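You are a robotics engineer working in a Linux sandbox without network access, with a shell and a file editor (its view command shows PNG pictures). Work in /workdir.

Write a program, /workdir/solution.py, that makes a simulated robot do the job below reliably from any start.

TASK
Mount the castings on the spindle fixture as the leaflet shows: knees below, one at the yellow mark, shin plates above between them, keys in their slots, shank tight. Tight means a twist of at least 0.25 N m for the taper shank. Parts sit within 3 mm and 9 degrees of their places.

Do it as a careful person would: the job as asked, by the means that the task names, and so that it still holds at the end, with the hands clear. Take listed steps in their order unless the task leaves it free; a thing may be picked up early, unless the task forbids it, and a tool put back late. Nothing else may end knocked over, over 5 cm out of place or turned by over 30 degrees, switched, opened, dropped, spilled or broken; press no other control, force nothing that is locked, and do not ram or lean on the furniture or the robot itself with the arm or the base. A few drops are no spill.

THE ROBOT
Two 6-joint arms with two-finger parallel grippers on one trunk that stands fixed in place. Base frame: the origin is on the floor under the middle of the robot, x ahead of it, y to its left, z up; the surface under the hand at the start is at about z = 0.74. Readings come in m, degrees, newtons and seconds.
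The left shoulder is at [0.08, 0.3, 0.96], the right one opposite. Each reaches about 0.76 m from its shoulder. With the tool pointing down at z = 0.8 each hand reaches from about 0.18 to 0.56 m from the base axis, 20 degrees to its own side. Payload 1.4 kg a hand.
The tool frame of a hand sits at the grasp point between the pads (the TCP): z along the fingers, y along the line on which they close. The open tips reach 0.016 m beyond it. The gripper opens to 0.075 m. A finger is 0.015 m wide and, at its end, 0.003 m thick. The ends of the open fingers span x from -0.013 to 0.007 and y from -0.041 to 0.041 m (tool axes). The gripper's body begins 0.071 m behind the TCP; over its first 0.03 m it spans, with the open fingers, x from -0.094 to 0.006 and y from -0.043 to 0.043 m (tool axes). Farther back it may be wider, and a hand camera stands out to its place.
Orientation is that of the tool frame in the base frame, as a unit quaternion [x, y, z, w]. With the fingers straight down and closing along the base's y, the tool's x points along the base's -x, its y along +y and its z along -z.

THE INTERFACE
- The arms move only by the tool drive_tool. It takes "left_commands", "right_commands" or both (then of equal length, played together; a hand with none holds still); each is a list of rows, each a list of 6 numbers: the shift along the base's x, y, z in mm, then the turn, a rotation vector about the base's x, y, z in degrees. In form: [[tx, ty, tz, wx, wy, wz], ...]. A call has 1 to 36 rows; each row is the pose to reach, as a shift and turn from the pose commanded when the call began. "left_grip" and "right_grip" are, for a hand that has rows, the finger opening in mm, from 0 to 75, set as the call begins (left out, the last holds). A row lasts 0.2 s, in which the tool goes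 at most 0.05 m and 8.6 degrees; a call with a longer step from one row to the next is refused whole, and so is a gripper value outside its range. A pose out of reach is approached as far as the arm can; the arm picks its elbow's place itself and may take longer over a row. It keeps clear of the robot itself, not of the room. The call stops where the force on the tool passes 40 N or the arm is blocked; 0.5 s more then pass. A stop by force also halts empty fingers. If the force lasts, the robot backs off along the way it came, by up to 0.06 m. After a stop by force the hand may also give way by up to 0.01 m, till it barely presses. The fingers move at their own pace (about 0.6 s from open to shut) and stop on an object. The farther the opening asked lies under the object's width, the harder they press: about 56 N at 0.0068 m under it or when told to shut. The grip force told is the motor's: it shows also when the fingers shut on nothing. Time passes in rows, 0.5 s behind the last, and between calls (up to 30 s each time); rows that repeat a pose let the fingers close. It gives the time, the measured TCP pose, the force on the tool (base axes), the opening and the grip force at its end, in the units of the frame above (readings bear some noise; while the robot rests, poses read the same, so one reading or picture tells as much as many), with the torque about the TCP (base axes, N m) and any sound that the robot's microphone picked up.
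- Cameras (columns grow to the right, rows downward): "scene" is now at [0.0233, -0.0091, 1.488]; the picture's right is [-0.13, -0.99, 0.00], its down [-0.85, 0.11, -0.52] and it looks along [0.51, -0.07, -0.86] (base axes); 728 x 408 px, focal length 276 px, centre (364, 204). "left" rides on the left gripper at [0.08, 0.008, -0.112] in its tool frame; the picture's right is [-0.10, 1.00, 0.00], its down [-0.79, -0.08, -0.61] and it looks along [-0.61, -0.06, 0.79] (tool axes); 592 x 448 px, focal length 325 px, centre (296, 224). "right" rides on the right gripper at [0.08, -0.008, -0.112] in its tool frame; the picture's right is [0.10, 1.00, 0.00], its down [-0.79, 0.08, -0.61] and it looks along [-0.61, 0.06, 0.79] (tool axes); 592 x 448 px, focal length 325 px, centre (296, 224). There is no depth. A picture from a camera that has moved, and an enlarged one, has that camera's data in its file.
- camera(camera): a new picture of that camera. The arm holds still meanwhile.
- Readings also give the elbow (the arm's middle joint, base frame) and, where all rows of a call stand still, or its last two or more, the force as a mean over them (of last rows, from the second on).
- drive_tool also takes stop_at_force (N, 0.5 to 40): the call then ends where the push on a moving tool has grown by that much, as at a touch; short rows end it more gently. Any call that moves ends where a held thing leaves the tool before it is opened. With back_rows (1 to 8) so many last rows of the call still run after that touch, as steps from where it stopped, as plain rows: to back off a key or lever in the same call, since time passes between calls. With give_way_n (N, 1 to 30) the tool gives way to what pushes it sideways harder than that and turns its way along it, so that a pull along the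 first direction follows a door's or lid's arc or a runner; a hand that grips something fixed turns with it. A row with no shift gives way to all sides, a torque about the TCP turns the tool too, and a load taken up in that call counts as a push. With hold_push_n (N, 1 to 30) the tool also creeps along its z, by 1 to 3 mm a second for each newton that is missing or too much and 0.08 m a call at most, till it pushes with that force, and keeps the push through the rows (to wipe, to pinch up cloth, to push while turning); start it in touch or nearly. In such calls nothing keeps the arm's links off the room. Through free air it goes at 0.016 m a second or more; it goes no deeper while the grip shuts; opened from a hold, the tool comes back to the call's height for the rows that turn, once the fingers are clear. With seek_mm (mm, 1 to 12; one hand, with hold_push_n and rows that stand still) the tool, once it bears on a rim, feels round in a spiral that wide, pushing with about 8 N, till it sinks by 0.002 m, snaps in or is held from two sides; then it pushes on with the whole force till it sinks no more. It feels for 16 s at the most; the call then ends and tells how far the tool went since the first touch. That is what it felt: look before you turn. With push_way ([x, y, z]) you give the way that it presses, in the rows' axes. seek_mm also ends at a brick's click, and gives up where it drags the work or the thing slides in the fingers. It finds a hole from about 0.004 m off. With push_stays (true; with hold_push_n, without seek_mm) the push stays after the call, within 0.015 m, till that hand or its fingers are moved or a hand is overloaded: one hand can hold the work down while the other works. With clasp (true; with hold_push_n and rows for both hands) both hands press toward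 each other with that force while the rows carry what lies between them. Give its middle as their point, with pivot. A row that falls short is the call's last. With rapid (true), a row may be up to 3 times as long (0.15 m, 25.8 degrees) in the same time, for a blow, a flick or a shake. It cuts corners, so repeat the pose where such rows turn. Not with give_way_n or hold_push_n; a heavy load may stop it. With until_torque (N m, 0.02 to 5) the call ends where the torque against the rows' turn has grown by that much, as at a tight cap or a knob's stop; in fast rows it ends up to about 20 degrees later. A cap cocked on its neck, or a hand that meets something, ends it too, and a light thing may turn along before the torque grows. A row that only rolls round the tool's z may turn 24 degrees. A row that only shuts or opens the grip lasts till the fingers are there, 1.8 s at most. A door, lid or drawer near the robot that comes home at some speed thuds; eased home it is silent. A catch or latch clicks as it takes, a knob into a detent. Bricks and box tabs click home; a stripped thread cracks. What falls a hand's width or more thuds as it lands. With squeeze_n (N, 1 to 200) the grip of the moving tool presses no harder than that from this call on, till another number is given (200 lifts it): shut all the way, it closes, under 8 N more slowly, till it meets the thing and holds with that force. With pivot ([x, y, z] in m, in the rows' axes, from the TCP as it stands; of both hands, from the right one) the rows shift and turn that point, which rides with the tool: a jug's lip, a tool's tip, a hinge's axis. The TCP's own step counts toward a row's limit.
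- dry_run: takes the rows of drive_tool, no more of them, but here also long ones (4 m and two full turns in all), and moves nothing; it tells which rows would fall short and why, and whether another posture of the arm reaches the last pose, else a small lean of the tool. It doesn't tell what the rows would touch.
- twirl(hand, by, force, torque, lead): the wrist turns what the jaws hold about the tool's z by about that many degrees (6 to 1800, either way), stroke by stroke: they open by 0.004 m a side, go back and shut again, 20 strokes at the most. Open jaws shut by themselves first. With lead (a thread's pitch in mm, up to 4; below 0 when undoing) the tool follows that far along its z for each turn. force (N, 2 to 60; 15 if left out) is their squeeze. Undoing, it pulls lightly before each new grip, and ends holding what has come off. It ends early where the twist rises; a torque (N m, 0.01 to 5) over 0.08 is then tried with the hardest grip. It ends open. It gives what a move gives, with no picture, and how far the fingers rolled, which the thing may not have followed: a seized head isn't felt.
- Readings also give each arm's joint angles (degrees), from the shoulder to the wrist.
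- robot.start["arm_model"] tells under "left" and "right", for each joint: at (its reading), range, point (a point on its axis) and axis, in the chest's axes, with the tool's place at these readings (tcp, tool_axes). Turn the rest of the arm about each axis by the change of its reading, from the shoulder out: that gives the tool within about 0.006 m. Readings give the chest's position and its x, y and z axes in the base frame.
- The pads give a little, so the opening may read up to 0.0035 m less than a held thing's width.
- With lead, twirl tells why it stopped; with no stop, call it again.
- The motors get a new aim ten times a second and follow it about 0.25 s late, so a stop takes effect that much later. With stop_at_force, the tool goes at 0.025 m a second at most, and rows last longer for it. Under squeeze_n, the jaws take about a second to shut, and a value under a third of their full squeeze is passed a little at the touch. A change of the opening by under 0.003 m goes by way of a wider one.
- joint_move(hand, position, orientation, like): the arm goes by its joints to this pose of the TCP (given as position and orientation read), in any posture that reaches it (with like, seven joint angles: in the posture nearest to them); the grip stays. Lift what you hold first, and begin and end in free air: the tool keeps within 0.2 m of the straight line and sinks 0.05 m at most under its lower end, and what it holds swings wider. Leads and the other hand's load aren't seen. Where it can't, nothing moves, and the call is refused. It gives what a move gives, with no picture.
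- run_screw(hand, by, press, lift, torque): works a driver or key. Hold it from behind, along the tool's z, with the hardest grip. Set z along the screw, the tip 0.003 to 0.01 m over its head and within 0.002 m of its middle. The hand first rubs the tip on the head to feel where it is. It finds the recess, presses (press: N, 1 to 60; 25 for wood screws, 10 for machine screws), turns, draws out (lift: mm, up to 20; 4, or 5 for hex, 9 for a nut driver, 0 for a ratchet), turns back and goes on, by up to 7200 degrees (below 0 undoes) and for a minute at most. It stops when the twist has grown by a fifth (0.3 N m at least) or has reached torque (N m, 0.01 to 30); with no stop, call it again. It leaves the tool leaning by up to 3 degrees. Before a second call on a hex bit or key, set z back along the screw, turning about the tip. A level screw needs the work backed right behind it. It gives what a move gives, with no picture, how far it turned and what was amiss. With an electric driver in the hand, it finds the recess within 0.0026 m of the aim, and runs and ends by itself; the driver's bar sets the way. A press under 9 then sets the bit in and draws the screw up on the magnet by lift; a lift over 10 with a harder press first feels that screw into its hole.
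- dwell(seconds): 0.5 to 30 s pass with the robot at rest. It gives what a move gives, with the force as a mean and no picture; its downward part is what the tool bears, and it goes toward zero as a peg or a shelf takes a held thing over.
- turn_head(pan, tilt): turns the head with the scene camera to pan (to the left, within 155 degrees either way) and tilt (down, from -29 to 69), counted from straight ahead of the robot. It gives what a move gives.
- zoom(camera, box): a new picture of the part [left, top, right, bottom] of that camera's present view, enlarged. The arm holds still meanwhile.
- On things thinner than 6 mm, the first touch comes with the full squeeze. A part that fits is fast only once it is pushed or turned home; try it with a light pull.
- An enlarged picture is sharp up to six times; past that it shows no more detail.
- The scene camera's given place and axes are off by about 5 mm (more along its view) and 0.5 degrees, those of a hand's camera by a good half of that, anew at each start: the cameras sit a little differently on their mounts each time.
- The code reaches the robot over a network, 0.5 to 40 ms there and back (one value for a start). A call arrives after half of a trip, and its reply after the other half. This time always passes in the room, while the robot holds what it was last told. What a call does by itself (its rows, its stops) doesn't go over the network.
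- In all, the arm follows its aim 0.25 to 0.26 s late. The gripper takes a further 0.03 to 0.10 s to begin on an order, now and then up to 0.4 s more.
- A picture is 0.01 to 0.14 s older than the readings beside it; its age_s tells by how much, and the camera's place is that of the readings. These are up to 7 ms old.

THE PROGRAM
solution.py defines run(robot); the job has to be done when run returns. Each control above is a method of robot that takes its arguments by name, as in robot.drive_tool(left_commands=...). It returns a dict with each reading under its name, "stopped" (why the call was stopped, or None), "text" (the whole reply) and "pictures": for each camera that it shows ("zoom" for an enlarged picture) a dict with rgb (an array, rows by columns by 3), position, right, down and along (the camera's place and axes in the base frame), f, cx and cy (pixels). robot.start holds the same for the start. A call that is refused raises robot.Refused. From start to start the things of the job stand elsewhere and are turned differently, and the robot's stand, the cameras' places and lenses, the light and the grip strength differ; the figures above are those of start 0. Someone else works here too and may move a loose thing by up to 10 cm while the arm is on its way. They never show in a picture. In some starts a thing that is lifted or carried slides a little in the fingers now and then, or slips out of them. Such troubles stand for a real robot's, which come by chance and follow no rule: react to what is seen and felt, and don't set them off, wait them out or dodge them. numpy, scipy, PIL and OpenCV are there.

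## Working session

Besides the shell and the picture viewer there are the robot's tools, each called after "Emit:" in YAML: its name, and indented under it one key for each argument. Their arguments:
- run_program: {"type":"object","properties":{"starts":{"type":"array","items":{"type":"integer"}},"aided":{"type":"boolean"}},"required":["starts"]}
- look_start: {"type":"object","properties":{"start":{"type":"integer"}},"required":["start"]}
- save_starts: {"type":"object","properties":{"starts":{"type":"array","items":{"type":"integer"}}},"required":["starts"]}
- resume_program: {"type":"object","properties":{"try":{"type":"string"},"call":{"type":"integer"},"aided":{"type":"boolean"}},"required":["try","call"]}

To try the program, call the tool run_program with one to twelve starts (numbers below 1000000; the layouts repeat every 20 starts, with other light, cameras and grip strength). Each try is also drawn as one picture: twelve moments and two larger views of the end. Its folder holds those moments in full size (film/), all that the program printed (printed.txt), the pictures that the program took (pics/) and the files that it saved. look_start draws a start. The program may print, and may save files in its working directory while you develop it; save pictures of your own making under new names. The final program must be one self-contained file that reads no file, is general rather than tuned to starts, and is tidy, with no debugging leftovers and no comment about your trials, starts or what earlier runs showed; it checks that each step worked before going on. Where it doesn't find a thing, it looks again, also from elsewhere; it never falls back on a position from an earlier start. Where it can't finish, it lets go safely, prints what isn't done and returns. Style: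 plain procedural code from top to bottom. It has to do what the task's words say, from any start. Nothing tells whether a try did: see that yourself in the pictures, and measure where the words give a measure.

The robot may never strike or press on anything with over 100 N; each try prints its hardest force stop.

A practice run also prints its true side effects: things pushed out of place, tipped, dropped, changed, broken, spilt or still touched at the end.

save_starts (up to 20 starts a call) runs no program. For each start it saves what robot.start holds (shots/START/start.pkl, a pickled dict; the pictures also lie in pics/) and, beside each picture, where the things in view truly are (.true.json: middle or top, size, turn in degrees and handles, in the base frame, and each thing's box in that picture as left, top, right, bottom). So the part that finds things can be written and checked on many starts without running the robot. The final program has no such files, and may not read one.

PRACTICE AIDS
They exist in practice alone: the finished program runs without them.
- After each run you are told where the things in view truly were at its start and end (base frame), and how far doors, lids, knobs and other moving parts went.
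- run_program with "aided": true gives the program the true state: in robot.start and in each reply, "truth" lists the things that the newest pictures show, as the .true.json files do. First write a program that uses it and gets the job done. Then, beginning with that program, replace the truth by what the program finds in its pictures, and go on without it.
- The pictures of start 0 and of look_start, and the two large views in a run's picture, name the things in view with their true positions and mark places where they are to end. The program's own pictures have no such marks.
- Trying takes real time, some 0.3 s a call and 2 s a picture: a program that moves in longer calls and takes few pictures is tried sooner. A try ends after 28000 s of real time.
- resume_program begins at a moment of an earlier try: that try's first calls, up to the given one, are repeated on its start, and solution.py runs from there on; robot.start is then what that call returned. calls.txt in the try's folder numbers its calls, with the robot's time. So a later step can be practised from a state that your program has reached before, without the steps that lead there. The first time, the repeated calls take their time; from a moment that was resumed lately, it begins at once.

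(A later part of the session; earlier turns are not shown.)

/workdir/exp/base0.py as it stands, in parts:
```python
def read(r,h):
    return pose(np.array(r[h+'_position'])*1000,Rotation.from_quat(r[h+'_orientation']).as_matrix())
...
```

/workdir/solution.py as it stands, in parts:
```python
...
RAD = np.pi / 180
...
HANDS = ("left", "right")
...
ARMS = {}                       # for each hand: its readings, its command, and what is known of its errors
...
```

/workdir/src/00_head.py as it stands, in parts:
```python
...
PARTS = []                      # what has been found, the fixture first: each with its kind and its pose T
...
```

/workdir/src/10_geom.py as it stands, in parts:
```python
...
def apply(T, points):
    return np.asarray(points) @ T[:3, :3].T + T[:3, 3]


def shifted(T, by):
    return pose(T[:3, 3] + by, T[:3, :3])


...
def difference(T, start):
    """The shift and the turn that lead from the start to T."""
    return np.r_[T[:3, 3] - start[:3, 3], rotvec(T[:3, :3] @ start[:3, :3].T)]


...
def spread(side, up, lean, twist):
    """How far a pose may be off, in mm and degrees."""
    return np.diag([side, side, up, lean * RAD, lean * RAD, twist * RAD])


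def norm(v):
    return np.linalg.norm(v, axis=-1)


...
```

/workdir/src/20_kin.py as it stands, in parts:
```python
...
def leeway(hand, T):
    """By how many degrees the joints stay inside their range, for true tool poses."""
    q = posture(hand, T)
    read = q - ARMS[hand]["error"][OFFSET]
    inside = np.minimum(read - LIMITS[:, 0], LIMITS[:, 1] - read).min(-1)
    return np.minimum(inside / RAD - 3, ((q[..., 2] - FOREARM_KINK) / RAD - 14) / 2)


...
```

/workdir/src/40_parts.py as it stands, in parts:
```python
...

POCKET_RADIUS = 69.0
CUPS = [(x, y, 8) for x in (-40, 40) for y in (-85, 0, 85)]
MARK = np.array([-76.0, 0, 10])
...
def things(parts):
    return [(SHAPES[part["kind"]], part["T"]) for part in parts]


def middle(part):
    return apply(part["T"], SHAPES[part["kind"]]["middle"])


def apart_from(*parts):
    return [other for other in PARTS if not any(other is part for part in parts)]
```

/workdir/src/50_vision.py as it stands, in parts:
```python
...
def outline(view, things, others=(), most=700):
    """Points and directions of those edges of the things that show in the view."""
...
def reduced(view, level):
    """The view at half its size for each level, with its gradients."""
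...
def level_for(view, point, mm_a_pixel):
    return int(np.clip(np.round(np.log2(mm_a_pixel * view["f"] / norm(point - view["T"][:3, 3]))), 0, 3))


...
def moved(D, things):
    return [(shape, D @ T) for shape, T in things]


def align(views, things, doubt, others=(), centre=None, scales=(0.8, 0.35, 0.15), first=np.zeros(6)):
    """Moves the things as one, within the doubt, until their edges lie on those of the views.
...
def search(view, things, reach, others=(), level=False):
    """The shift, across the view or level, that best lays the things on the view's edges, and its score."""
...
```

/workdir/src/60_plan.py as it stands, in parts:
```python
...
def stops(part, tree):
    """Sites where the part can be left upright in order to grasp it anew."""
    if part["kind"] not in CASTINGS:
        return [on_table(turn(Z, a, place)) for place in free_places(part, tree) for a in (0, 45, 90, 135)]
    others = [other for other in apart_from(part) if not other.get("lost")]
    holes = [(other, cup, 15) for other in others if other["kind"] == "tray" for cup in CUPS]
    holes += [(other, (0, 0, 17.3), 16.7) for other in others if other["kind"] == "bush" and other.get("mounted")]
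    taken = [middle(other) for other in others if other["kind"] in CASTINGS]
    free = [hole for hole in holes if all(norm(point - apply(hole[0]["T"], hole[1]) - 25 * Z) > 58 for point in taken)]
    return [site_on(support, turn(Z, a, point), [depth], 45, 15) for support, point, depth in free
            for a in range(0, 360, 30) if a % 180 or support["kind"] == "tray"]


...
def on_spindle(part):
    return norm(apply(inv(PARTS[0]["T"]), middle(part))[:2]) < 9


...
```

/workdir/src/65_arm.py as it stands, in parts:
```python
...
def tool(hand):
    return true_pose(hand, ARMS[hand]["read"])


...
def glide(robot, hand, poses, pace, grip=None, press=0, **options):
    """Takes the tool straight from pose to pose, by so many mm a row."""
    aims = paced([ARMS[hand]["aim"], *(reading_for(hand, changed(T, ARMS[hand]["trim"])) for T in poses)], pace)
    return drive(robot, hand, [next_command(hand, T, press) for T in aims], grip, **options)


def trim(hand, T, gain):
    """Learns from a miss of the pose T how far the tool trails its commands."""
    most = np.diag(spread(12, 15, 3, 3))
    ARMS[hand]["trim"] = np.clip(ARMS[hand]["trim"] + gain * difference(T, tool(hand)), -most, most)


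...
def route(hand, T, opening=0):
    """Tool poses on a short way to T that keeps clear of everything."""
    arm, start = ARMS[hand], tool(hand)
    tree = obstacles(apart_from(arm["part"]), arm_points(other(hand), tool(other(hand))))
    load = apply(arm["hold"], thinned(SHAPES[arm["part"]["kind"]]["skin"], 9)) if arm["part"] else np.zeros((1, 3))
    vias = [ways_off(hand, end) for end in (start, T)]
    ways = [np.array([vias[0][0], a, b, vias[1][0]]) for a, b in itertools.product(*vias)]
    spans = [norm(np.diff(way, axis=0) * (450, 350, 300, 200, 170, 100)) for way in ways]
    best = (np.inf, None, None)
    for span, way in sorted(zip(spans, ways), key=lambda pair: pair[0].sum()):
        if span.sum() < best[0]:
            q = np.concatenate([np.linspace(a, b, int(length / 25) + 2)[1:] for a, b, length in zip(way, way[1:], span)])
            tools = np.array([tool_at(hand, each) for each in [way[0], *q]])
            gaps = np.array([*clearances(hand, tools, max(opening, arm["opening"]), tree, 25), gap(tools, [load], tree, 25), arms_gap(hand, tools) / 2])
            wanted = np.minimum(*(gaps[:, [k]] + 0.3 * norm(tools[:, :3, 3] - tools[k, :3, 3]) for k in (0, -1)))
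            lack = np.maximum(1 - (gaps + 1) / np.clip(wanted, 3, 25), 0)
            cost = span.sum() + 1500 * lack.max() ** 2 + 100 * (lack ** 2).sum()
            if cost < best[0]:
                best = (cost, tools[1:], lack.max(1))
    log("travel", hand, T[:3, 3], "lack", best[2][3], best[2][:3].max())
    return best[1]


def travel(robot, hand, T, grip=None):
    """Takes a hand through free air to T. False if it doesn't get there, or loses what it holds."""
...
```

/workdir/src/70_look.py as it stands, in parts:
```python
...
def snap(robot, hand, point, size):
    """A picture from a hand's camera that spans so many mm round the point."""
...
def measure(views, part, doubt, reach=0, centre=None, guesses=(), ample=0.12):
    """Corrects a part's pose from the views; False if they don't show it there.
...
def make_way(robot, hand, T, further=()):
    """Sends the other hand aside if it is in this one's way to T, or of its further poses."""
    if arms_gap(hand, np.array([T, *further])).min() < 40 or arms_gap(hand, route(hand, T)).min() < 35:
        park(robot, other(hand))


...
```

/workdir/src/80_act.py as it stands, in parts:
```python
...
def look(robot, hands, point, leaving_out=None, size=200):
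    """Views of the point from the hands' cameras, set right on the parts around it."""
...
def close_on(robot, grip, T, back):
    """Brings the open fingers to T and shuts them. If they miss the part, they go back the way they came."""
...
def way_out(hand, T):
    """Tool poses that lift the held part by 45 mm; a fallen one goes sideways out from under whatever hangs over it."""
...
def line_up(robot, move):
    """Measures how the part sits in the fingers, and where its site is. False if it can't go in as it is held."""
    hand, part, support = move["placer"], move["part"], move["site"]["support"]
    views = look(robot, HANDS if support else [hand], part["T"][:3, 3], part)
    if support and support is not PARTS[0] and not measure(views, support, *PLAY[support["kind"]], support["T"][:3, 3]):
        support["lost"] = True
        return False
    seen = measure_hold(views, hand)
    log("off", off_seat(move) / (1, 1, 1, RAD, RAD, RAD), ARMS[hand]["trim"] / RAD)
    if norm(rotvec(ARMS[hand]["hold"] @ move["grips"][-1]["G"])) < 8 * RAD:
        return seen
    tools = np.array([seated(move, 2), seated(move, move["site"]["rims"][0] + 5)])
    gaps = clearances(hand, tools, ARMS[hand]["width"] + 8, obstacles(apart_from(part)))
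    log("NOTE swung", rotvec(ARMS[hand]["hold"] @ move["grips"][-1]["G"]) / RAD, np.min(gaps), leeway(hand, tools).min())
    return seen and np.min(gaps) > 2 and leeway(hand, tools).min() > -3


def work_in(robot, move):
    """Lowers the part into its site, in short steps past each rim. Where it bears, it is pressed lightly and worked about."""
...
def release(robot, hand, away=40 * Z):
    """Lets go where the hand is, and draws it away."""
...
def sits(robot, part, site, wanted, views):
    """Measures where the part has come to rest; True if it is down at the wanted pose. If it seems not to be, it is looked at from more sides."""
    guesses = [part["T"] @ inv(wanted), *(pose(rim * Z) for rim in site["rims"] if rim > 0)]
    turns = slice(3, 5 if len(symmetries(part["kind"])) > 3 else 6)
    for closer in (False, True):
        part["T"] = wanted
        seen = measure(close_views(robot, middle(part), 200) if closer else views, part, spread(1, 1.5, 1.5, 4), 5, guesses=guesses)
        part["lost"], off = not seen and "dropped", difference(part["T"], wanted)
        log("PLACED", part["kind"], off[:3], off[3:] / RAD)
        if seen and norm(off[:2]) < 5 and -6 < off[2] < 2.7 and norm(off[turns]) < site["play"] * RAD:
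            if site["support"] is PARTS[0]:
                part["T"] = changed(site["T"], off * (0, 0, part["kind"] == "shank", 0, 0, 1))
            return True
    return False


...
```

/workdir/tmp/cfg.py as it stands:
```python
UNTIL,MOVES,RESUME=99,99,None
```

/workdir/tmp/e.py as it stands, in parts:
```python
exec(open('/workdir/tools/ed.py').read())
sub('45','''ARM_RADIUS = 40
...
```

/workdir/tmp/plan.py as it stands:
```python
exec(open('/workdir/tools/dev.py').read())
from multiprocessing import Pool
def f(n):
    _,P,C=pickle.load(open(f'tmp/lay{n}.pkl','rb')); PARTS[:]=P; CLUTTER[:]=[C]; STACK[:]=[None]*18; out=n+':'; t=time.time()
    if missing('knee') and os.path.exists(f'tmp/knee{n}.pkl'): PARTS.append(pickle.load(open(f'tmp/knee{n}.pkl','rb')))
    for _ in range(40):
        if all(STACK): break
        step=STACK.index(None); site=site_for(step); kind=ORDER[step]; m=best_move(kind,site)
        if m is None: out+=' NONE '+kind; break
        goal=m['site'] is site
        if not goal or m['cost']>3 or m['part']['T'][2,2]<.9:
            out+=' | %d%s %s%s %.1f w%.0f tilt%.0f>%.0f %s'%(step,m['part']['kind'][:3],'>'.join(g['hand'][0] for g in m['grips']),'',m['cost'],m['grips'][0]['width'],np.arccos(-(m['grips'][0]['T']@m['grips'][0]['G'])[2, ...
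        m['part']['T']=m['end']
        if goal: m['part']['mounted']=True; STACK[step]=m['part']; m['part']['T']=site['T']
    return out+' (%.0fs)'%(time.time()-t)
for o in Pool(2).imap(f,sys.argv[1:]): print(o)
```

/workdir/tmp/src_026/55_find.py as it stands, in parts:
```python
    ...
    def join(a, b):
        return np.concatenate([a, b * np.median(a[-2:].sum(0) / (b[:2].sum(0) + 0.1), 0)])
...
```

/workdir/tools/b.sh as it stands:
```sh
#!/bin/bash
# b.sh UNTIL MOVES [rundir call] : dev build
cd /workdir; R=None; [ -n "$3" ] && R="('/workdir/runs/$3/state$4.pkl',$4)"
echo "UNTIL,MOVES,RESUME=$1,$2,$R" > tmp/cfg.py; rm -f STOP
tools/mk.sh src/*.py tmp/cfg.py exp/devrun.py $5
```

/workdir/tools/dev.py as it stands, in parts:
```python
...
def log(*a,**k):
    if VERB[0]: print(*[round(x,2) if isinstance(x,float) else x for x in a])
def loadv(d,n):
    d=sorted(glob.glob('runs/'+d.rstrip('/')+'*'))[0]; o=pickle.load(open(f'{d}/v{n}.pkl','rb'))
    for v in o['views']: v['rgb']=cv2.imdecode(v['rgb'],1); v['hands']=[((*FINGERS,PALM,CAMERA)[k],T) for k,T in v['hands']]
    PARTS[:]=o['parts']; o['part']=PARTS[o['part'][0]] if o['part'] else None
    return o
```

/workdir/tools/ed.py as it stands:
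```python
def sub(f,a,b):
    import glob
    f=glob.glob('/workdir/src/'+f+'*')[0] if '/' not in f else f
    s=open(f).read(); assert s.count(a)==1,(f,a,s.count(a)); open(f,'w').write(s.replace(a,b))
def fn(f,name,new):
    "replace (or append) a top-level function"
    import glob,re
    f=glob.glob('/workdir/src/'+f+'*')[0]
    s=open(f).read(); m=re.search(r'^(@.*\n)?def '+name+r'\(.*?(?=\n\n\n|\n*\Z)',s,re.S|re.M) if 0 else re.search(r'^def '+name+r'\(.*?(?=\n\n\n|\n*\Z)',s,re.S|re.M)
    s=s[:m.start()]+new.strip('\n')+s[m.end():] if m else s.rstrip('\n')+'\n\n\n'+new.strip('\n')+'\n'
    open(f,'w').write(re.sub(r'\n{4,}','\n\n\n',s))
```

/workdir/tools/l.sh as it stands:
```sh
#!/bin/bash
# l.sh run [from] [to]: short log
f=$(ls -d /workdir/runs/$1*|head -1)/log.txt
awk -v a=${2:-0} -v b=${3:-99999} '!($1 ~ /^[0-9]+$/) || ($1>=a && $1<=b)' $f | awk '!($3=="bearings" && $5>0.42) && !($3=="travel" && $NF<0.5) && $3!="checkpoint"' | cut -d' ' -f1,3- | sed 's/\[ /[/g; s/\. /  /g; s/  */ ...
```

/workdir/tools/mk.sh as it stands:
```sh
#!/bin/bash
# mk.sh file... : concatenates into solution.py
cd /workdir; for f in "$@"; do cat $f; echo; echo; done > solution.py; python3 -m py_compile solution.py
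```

```bash
cd /workdir && cat tools/dev.py | head -60; cat tools/v.py; ls runs/026_start53 | head -8; tools/l.sh 026_start53 | grep -nE "MOVE|lifted|pick off|width" | sed -n 40,90p
```

```text
import os
os.environ['OPENBLAS_NUM_THREADS']='1'
import glob,pickle,sys,os,time
os.chdir('/workdir')
for f in sorted(glob.glob('src/*.py')): exec(compile(open(f).read(),f,'exec'))
np.set_printoptions(precision=2,suppress=True,linewidth=170)
def rundir(n): return glob.glob(f'runs/{n:03d}_*')[0] if isinstance(n,int) else glob.glob('runs/%03d_start%d'%n)[0]
def loadlog(n):
    d=rundir(n); f=open(d+'/log.pkl','rb'); L=[]
    try:
        while 1: L.append(pickle.load(f))
    except Exception: pass
    files=sorted([x for x in glob.glob(d+'/pics/*.png')],key=lambda x:int(os.path.basename(x).split('_')[0]))
    first=int(os.path.basename(files[0]).split('_')[0]) if L[0][3]['pictures'] else -1
    for k,p in L[0][3]['pictures'].items(): p['file']=d+f'/pics/{first:03d}_{k}.png'
    files=[x for x in files if int(os.path.basename(x).split('_')[0])!=first]
    for e in L[1:]:
        for k,p in e[3]['pictures'].items(): p['file']=files.pop(0) if files else None
    return L
def mkview(p):
    return dict(rgb=cv2.imread(p['file'])[:,:,::-1].copy() if 'rgb' not in p else p['rgb'],f=p['f'],centre=np.array([p['cx'],p['cy']])-0.5,levels={},hands=[],
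       T=pose(np.array(p['position'])*1000,Rotation.from_matrix(np.array([p['right'],p['down'],p['along']]).T).as_matrix()))
def rd(r,h): return pose(np.array(r[h+'_position'])*1000,Rotation.from_quat(r[h+'_orientation']).as_matrix())
def views(n):
    V={}
    for k,name,kw,r,dt in loadlog(n):
        if 'left_position' in r: state=r; hist=(hist if k else [])+[r]
        for c,p in r['pictures'].items():
            v=mkview(p); v['reply']=r; v['state']=state; v['hist']=hist; v['call']=k; v['cam']=kw.get('camera',c); i=int(os.path.basename(p['file']).split('_')[0]); V[i if k else c]=v
    return V
def draw(v,things,others=(),crop=None,size=440,col=(0,255,0),text=None):
    P,W=outline(v,things,others,3000); px=project(v,P); im=v['rgb'][:,:,::-1]
    if crop and len(px):
        c=(px.min(0)+px.max(0))/2; h=(px.max(0)-px.min(0)).max()/2*crop; s=size/2/h
        im=cv2.warpAffine(im,np.array([[s,0,size/2-s*c[0]],[0,s,size/2-s*c[1]]]),(size,size),flags=cv2.INTER_CUBIC); px=(px-c)*s+size/2
    im=im.copy()
    for u,w in px.round().astype(int):
        if 0<=w<im.shape[0] and 0<=u<im.shape[1]: im[w,u]=col
    if text: cv2.putText(im,text,(3,14),0,0.5,(0,255,255),1)
    return im
def sheet(ims,cols,out='tmp/a.png'):
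    H=max(i.shape[0] for i in ims);W=max(i.shape[1] for i in ims);cols=min(cols,len(ims));rows=(len(ims)+cols-1)//cols
    M=np.zeros((rows*H,cols*W,3),np.uint8)
    for k,i in enumerate(ims): M[(k//cols)*H:(k//cols)*H+i.shape[0],(k%cols)*W:(k%cols)*W+i.shape[1]]=i
    cv2.imwrite(out,M)
def back(v,px,z):
    d=v['T'][:3,:3]@np.r_[(np.array(px)-v['centre'])/v['f'],1]; o=v['T'][:3,3]; return o+d*(z-o[2])/d[2]
def mosaic(n):
    V=views(n); T=[V[i] for i in V if isinstance(i,int)][1:7]
    return dict(T[0],rgb=np.vstack([np.hstack([t['rgb'] for t in T[k:k+3]]) for k in (0,3)]),levels={}),T
SURV=[(9,s) for s in range(12)]+[(10,s) for s in (13,15,16,17)]
def mosaic(n):
    V=views(n); return stitched([V[i] for i in V if isinstance(i,int)][1:7])
def yaw(T): return np.arctan2(T[1,0],T[0,0])/RAD
def desc(p): return '(%.0f,%.0f,%.0f y%.0f t%.0f)%.2f'%(*middle(p),yaw(p['T']),np.arccos(min(p['T'][2,2],1))/RAD,p.get('score',0))
cv2.setNumThreads(1)
VERB=[0]
def log(*a,**k):
    if VERB[0]: print(*[round(x,2) if isinstance(x,float) else x for x in a])
def loadv(d,n):
# v.py run n[,n..] [crop] [size]: overlays (green = measured part, red = before, cyan = others)
exec(open('/workdir/tools/dev.py').read())
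crop=float(sys.argv[3]) if len(sys.argv)>3 else 0; size=int(sys.argv[4]) if len(sys.argv)>4 else 400; ims=[]
if os.path.exists('tmp/a.png'): os.remove('tmp/a.png')
for n in sys.argv[2].split(','):
    o=loadv(sys.argv[1],n); p=o['part']
    for v in o['views']:
        im=v['rgb'][:,:,::-1].copy(); M=np.array([[1.,0,0],[0,1,0]])
        if crop and p:
            q=project(v,apply(p['T'],SHAPES[p['kind']]['corners'])); c=(q.min(0)+q.max(0))/2; s=size/crop/(q.max(0)-q.min(0)).max(); M=np.array([[s,0,size/2-s*c[0]],[0,s,size/2-s*c[1]]])
            im=cv2.warpAffine(im,M,(size,size),flags=cv2.INTER_CUBIC)
        rest=things(apart_from(p)); me=moved(o['D'],things([p])) if p else []
        for th,ot,col in ((rest,me+v['hands'],(255,255,0)),(v['hands'],rest+me,(255,0,255)),(me,rest+v['hands'],(0,255,0))):
            if th and len(sys.argv)<6:
                for u,w in (project(v,outline(v,th,ot,6000)[0])@M[:,:2].T+M[:,2]).round().astype(int):
                    if 0<=w<im.shape[0] and 0<=u<im.shape[1]: im[w,u]=col
        cv2.putText(im,n,(3,14),0,0.5,(0,255,255),1); ims.append(im)
sheet(ims,4 if crop else 2)
calls.txt
film
film.png
log.pkl
log.txt
pics
printed.txt
solution.py
193:315 MOVE 7 spacer r goal 8.27 28 [624.5 33.6 772.4] tilt 60.0
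196:321 pick off [-27.5 -13.5 -24 ]
214:359 MOVE 7 spacer r goal 25.83 28 [605.6 46.2 769.7] tilt 60.0
217:365 pick off [-26.9 -8.3 -21.5]
233:395 MOVE 7 spacer l stop 7.96 28 [614.7 118.2 751.8] tilt 40.0
235:401 pick off [0.3 1.2 -2.4]
236:402 width 25.6 28 [1.1 1 -1.9]
237:403 lifted spacer [-3.7 4.4 -6.8] [-0.1 -0.8 1.3 -1.2 0.3 0.7]
243:412 MOVE 7 spacer l goal 0.0 28 [361.2 -43.4 769.1] tilt 57.5
245:415 pick off [0.3 -0.7 -0.4]
246:416 width 25.6 28 [0.5 -0.6 -0.1]
247:417 lifted spacer [-3 3.3 -6 ] [0.3 -0.7 0.7 -0.8 0.9 0.5]
266:439 MOVE 8 deck r goal 1.41 17.8 [572.4 -467.8 751.4] tilt 45.0
268:445 pick off [-3.4 2.7 2 ]
269:446 width 17.6 17.8 [-2.6 3.8 2.4]
270:447 lifted deck [-8 10.5 -7.4] [1.5 -1.7 3 -3 0 0.3]
291:477 MOVE 9 bush l goal 0.99 24 [406.2 151.5 756.6] tilt 40.0
293:481 pick off [0.8 -1 0.9]
294:482 width 23.4 24 [0.9 -0.8 0.8]
295:483 lifted bush [4 -2.1 4.1] [0.1 -1 0.7 -0.5 0.7 1 ]
307:500 MOVE 10 bush r goal 0.45 19 [356.5 30.9 757.1] tilt 54.98
311:506 pick off [-2.8 -4.8 -3.7]
315:515 MOVE 10 bush l goal 0.49 24 [318.3 147.4 757.1] tilt 45.01
317:521 pick off [0.5 0.9 -0.4]
318:522 width 23.7 24 [0.7 0.4 -0.3]
319:523 lifted bush [1.3 -0.4 0.2] [-0.4 -1 0.9 -0.6 -0.3 0.8]
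332:537 MOVE 11 bush l goal 0.42 19 [356.5 30.9 757.2] tilt 54.94
334:541 pick off [0.2 0.2 -2 ]
335:542 width 18.6 19 [-0.4 0.2 -2.3]
336:543 lifted bush [0.4 -1.9 1.2] [0.2 -0.3 0.3 -0.1 0.7 0.8]
350:566 MOVE 12 shin l stop 3.27 36.8 [552.3 371.9 770.6] tilt 15.07
352:571 pick off [1.1 -0.7 1.2]
353:572 width 34.0 36.8 [0.3 -0.5 0.9]
354:573 lifted shin [-5.3 -1.9 -13.1] [0.1 -0.5 -0.3 1 0.5 0.7]
369:588 MOVE 12 shin r goal 0.08 59.0 [467.4 64.3 901.6] tilt 50.5
373:595 pick off [-1.1 -1.2 -2.7]
374:596 width 57.9 59.0 [-1.4 -0.8 -2.4]
375:597 lifted shin [-3.2 -2.1 0.1] [0.4 1.2 -3 0.9 2.7 -3 ]
386:613 MOVE 13 shin l goal 0.03 59.0 [545.4 285.8 770.7] tilt 19.81
391:623 MOVE 13 shin l stop 4.01 59.0 [486.6 120.1 764.8] tilt 40.25
406:651 MOVE 13 shin l stop 3.8 59.0 [472.7 113.8 786.4] tilt 30.12
408:655 pick off [0.5 -0.8 0 ]
409:656 width 57.7 59.0 [-0.3 -1 0.9]
410:657 lifted shin [0.7 -0.3 0.9] [-0.2 -1.1 1.2 -0.7 -0.6 0.7]
422:671 MOVE 13 shin l goal 0.36 36.8 [468.2 63 901.9] tilt 25.39
425:676 pick off [0.6 -0.3 -0.2]
426:677 width 34.3 36.8 [0.6 -0.3 0.1]
427:678 lifted shin [-0.5 -0.1 -4.9] [-0.1 -1.1 1.8 -1.3 -0.2 1.1]
441:693 MOVE 14 shin l goal 0.01 36.8 [407 164.3 764.4] tilt 35.47
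446:703 MOVE 14 shin r goal 0.05 59.0 [399.5 161 772.4] tilt 30.46
449:709 pick off [1 -1.2 -0.2]
```

```bash
cd /workdir && sed -n 60,80p tools/dev.py; cat > tmp/t9.py <<'E'
exec(open('/workdir/tools/dev.py').read())
import re
def tray_share(view, tray):
    others = things(apart_from(tray))
    D = search(reduced(view, level_for(view, middle(tray), 1.3)), things([tray]), 12, others + view["hands"], level=True)[0]
    return align([view], moved(D, things([tray])), spread(3,2,0.5,2), others, scales=(1.3, 1.3, 0.6))[1]
for run in ('026_start40','026_start43','026_start47','026_start53','025_start38'):
    for l in open(f'runs/{run}/log.txt'):
        w=l.split()
        if len(w)>3 and w[2]=='measure' and w[3] in CASTINGS:
            o=loadv(run,w[-1][1:]); p=o['part']; tr=[t for t in PARTS if t['kind']=='tray']
            if len(o['views'])==1 and tr and norm(apply(tr[0]['T'],CUPS)-p['T'][:3,3]).min()<8:
                t=tr[0]; v=o['views'][0]; a=tray_share(v,t); T=t['T']; out=[]
                for dz in (20,45,-45):
                    t['T']=shifted(T,dz*Z); out.append(tray_share(v,t))
                t['T']=T
                print(run,w[-1],w[3],'%.2f'%a,np.array(out),len(outline(v,things([t]),things(apart_from(t))+v['hands'])[0]))
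E
timeout 300 python3 tmp/t9.py
```

```text
def loadv(d,n):
    d=sorted(glob.glob('runs/'+d.rstrip('/')+'*'))[0]; o=pickle.load(open(f'{d}/v{n}.pkl','rb'))
    for v in o['views']: v['rgb']=cv2.imdecode(v['rgb'],1); v['hands']=[((*FINGERS,PALM,CAMERA)[k],T) for k,T in v['hands']]
    PARTS[:]=o['parts']; o['part']=PARTS[o['part'][0]] if o['part'] else None
    return o
026_start40 #28 knee 0.77 [0.2  0.21 0.15] 273
026_start40 #36 knee 0.73 [0.17 0.19 0.17] 251
026_start40 #79 shin 0.79 [0.31 0.2  0.11] 281
026_start40 #87 shin 0.67 [0.22 0.09 0.09] 696
026_start40 #91 shin 0.73 [0.24 0.19 0.12] 454
026_start43 #19 knee 0.73 [0.32 0.21 0.12] 202
026_start43 #23 knee 0.72 [0.23 0.12 0.08] 289
026_start43 #31 knee 0.75 [0.28 0.21 0.07] 235
026_start43 #66 shin 0.66 [0.23 0.15 0.1 ] 700
026_start43 #70 shin 0.70 [0.27 0.28 0.27] 691
026_start43 #74 shin 0.68 [0.19 0.13 0.06] 700
026_start47 #19 knee 0.68 [0.25 0.23 0.31] 192
026_start47 #32 knee 0.68 [0.27 0.34 0.  ] 111
026_start47 #36 knee 0.76 [0.28 0.25 0.  ] 185
026_start47 #69 shin 0.71 [0.26 0.17 0.16] 327
026_start47 #73 shin 0.71 [0.21 0.18 0.12] 532
026_start53 #21 knee 0.70 [0.43 0.39 0.13] 172
026_start53 #29 knee 0.73 [0.39 0.15 0.13] 320
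026_start53 #86 shin 0.71 [0.69 0.2  0.15] 308
026_start53 #94 shin 0.04 [0.04 0.05 0.04] 700
025_start38 #21 knee 0.72 [0.43 0.16 0.14] 233
025_start38 #29 knee 0.66 [0.28 0.26 0.1 ] 292
025_start38 #45 knee 0.68 [0.25 0.24 0.  ] 247
025_start38 #93 shin 0.63 [0.15 0.13 0.11] 417
025_start38 #101 shin 0.67 [0.25 0.17 0.16] 611
```

```bash
cd /workdir && cat > tmp/e5.py <<'E'
exec(open('/workdir/tools/ed.py').read())
fn('80','pick','''
def tray_share(view, tray):
    """The share of the tray's edges that the view shows about where it stood."""
    others = things(apart_from(tray))
    D = search(reduced(view, level_for(view, middle(tray), 1.3)), things([tray]), 12, others + view["hands"], level=True)[0]
    return align([view], moved(D, things([tray])), spread(3, 2, 0.5, 2), others, scales=(1.3, 1.3, 0.6))[1]


def lift(robot, hand, T, before):
    """Lifts the part that is held at T. If a casting jams in its cup so that the tray comes along, both are set down again."""
    arm, part, seat = ARMS[hand], ARMS[hand]["part"], T @ ARMS[hand]["hold"]
    glide(robot, hand, way_out(hand, T), 8)
    log("lifted", part["kind"], difference(tool(hand), shifted(T, 45 * Z))[:3], arm["trim"] / (1, 1, 1, RAD, RAD, RAD))
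    for tray in PARTS:
        if tray["kind"] == "tray" and arm["part"] and norm(apply(tray["T"], CUPS) - seat[:3, 3]).min() < 8:
            shares = [tray_share(view, tray) for view in (before, snap(robot, hand, seat[:3, 3], 240))]
            log("NOTE tray" if min(shares) < 0.5 else "tray", *shares)
            if shares[0] > 0.55 and shares[1] < 0.4:
                work_in(robot, dict(part=part, placer=hand, seat=seat, site=dict(support=None, rims=[CUP_DEPTH])))
                release(robot, hand)
                part["lost"] = tray["lost"] = True


def pick(robot, part, grip):
    """Grasps the part and lifts it, unless it is on the spindle already."""
    hand, arm = grip["hand"], ARMS[grip["hand"]]
    grasp = inv(part["T"]) @ grip["T"] @ grip["G"]
    hover = shifted(part["T"] @ grasp, 45 * Z)
    make_way(robot, hand, hover, [part["T"] @ grasp])
    if not travel(robot, hand, hover, grip["opening"]):
        return False
    trim(hand, hover, 0.5)
    views = look(robot, [hand], middle(part))
    seen, T = measure(views, part, spread(4, 0.5, 0.5, 8), 8), part["T"] @ grasp
    if leeway(hand, T) < -2:
        log("NOTE beyond reach", leeway(hand, T))
        return False
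    if not (seen and close_on(robot, grip, T, Z)):
        part["lost"] = not on_spindle(part)
        return False
    arm.update(part=part, hold=inv(grip["G"]), width=arm["opening"])
    if not on_spindle(part):
        lift(robot, hand, T, views[0])
    return arm["part"] is part
''')
sub('40','''POCKET_RADIUS = 69.0
''','''POCKET_RADIUS, CUP_DEPTH = 69.0, 15
''')
sub('60','(other, cup, 15)','(other, cup, CUP_DEPTH)')
sub('80','''if seen and norm(off[:2]) < 5 and -6 < off[2] < 2.7 and norm(off[turns]) < site["play"] * RAD:''',
 '''if seen and norm(off[:2]) < 0.7 * site["play"] and -6 < off[2] < 2.7 and norm(off[turns]) < site["play"] * RAD:''')
sub('20','''    inside = np.minimum(read - LIMITS[:, 0], LIMITS[:, 1] - read).min(-1)
    return np.minimum(inside / RAD - 3,''','''    margin = np.minimum(read - LIMITS[:, 0], LIMITS[:, 1] - read).min(-1)
    return np.minimum(margin / RAD - 3,''')
sub('65','''    best = (np.inf, None, None)
    for span, way in sorted(zip(spans, ways), key=lambda pair: pair[0].sum()):
        if span.sum() < best[0]:''','''    least, best = np.inf, None
    for span, way in sorted(zip(spans, ways), key=lambda pair: pair[0].sum()):
        if span.sum() < least:''')
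sub('65','''            if cost < best[0]:
                best = (cost, tools[1:], lack.max(1))
    log("travel", hand, T[:3, 3], "lack", best[2][3], best[2][:3].max())
    return best[1]''','''            if cost < least:
                least, best = cost, tools[1:]
                lacks = lack.max(1)  # dev
    log("travel", hand, T[:3, 3], "lack", lacks[3], lacks[:3].max())
    return best''')
sub('80','''ARMS[hand]["trim"] / RAD)''','''ARMS[hand]["trim"] / (1, 1, 1, RAD, RAD, RAD))''')
sub('/workdir/tmp/plan.py','def f(n):','for h in HANDS: ARMS[h]=dict(error=np.zeros(33))\ndef f(n):')
E
python3 tmp/e5.py
cat > tools/final.py <<'E'
# builds the final solution.py: no logs
import glob,re,ast
out=[]
for f in sorted(glob.glob('/workdir/src/*.py')):
    L=[l for l in open(f).read().strip('\n').split('\n') if not re.match(r'\s*(if .*: )?log\(|\s*checkpoint\(|.*# dev$',l)]
    out.append('\n'.join(L))
s='\n\n\n'.join(out)+'\n'; ast.parse(s); assert 'log(' not in s.replace('np.log2(','')
open('/workdir/solution.py','w').write(s); print(len(s.split('\n')),'lines')
E
python3 tools/final.py; python3 -m pyflakes solution.py 2>&1 | head; timeout 400 python3 tmp/plan.py 13 15
```

```text
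1859 lines
python3.13: No module named pyflakes
13: | 4kne l 4.5 w51 tilt35>35 bush | 5kne l 8.3 w51 tilt30>30 bush | 5kne l 4.1 w48 tilt70>70 goal | 6kne l>r 8.2 w10 tilt22>45 goal | 7spa r 5.0 w28 tilt58>58 goal | 12shi l 3.3 w37 tilt20>20 bush (73s)
15: | 4kne l 7.9 w51 tilt30>30 bush | 4kne r 4.7 w51 tilt35>35 bush | 5kne l 4.4 w51 tilt35>35 bush | 6kne l 31.3 w51 tilt51>10 bush | 12shi l 3.4 w37 tilt20>20 bush (76s)
```

```bash
cd /workdir && tools/b.sh 99 99 "" "" && cp -r src tmp/src_028
```

```text
(no output)
```

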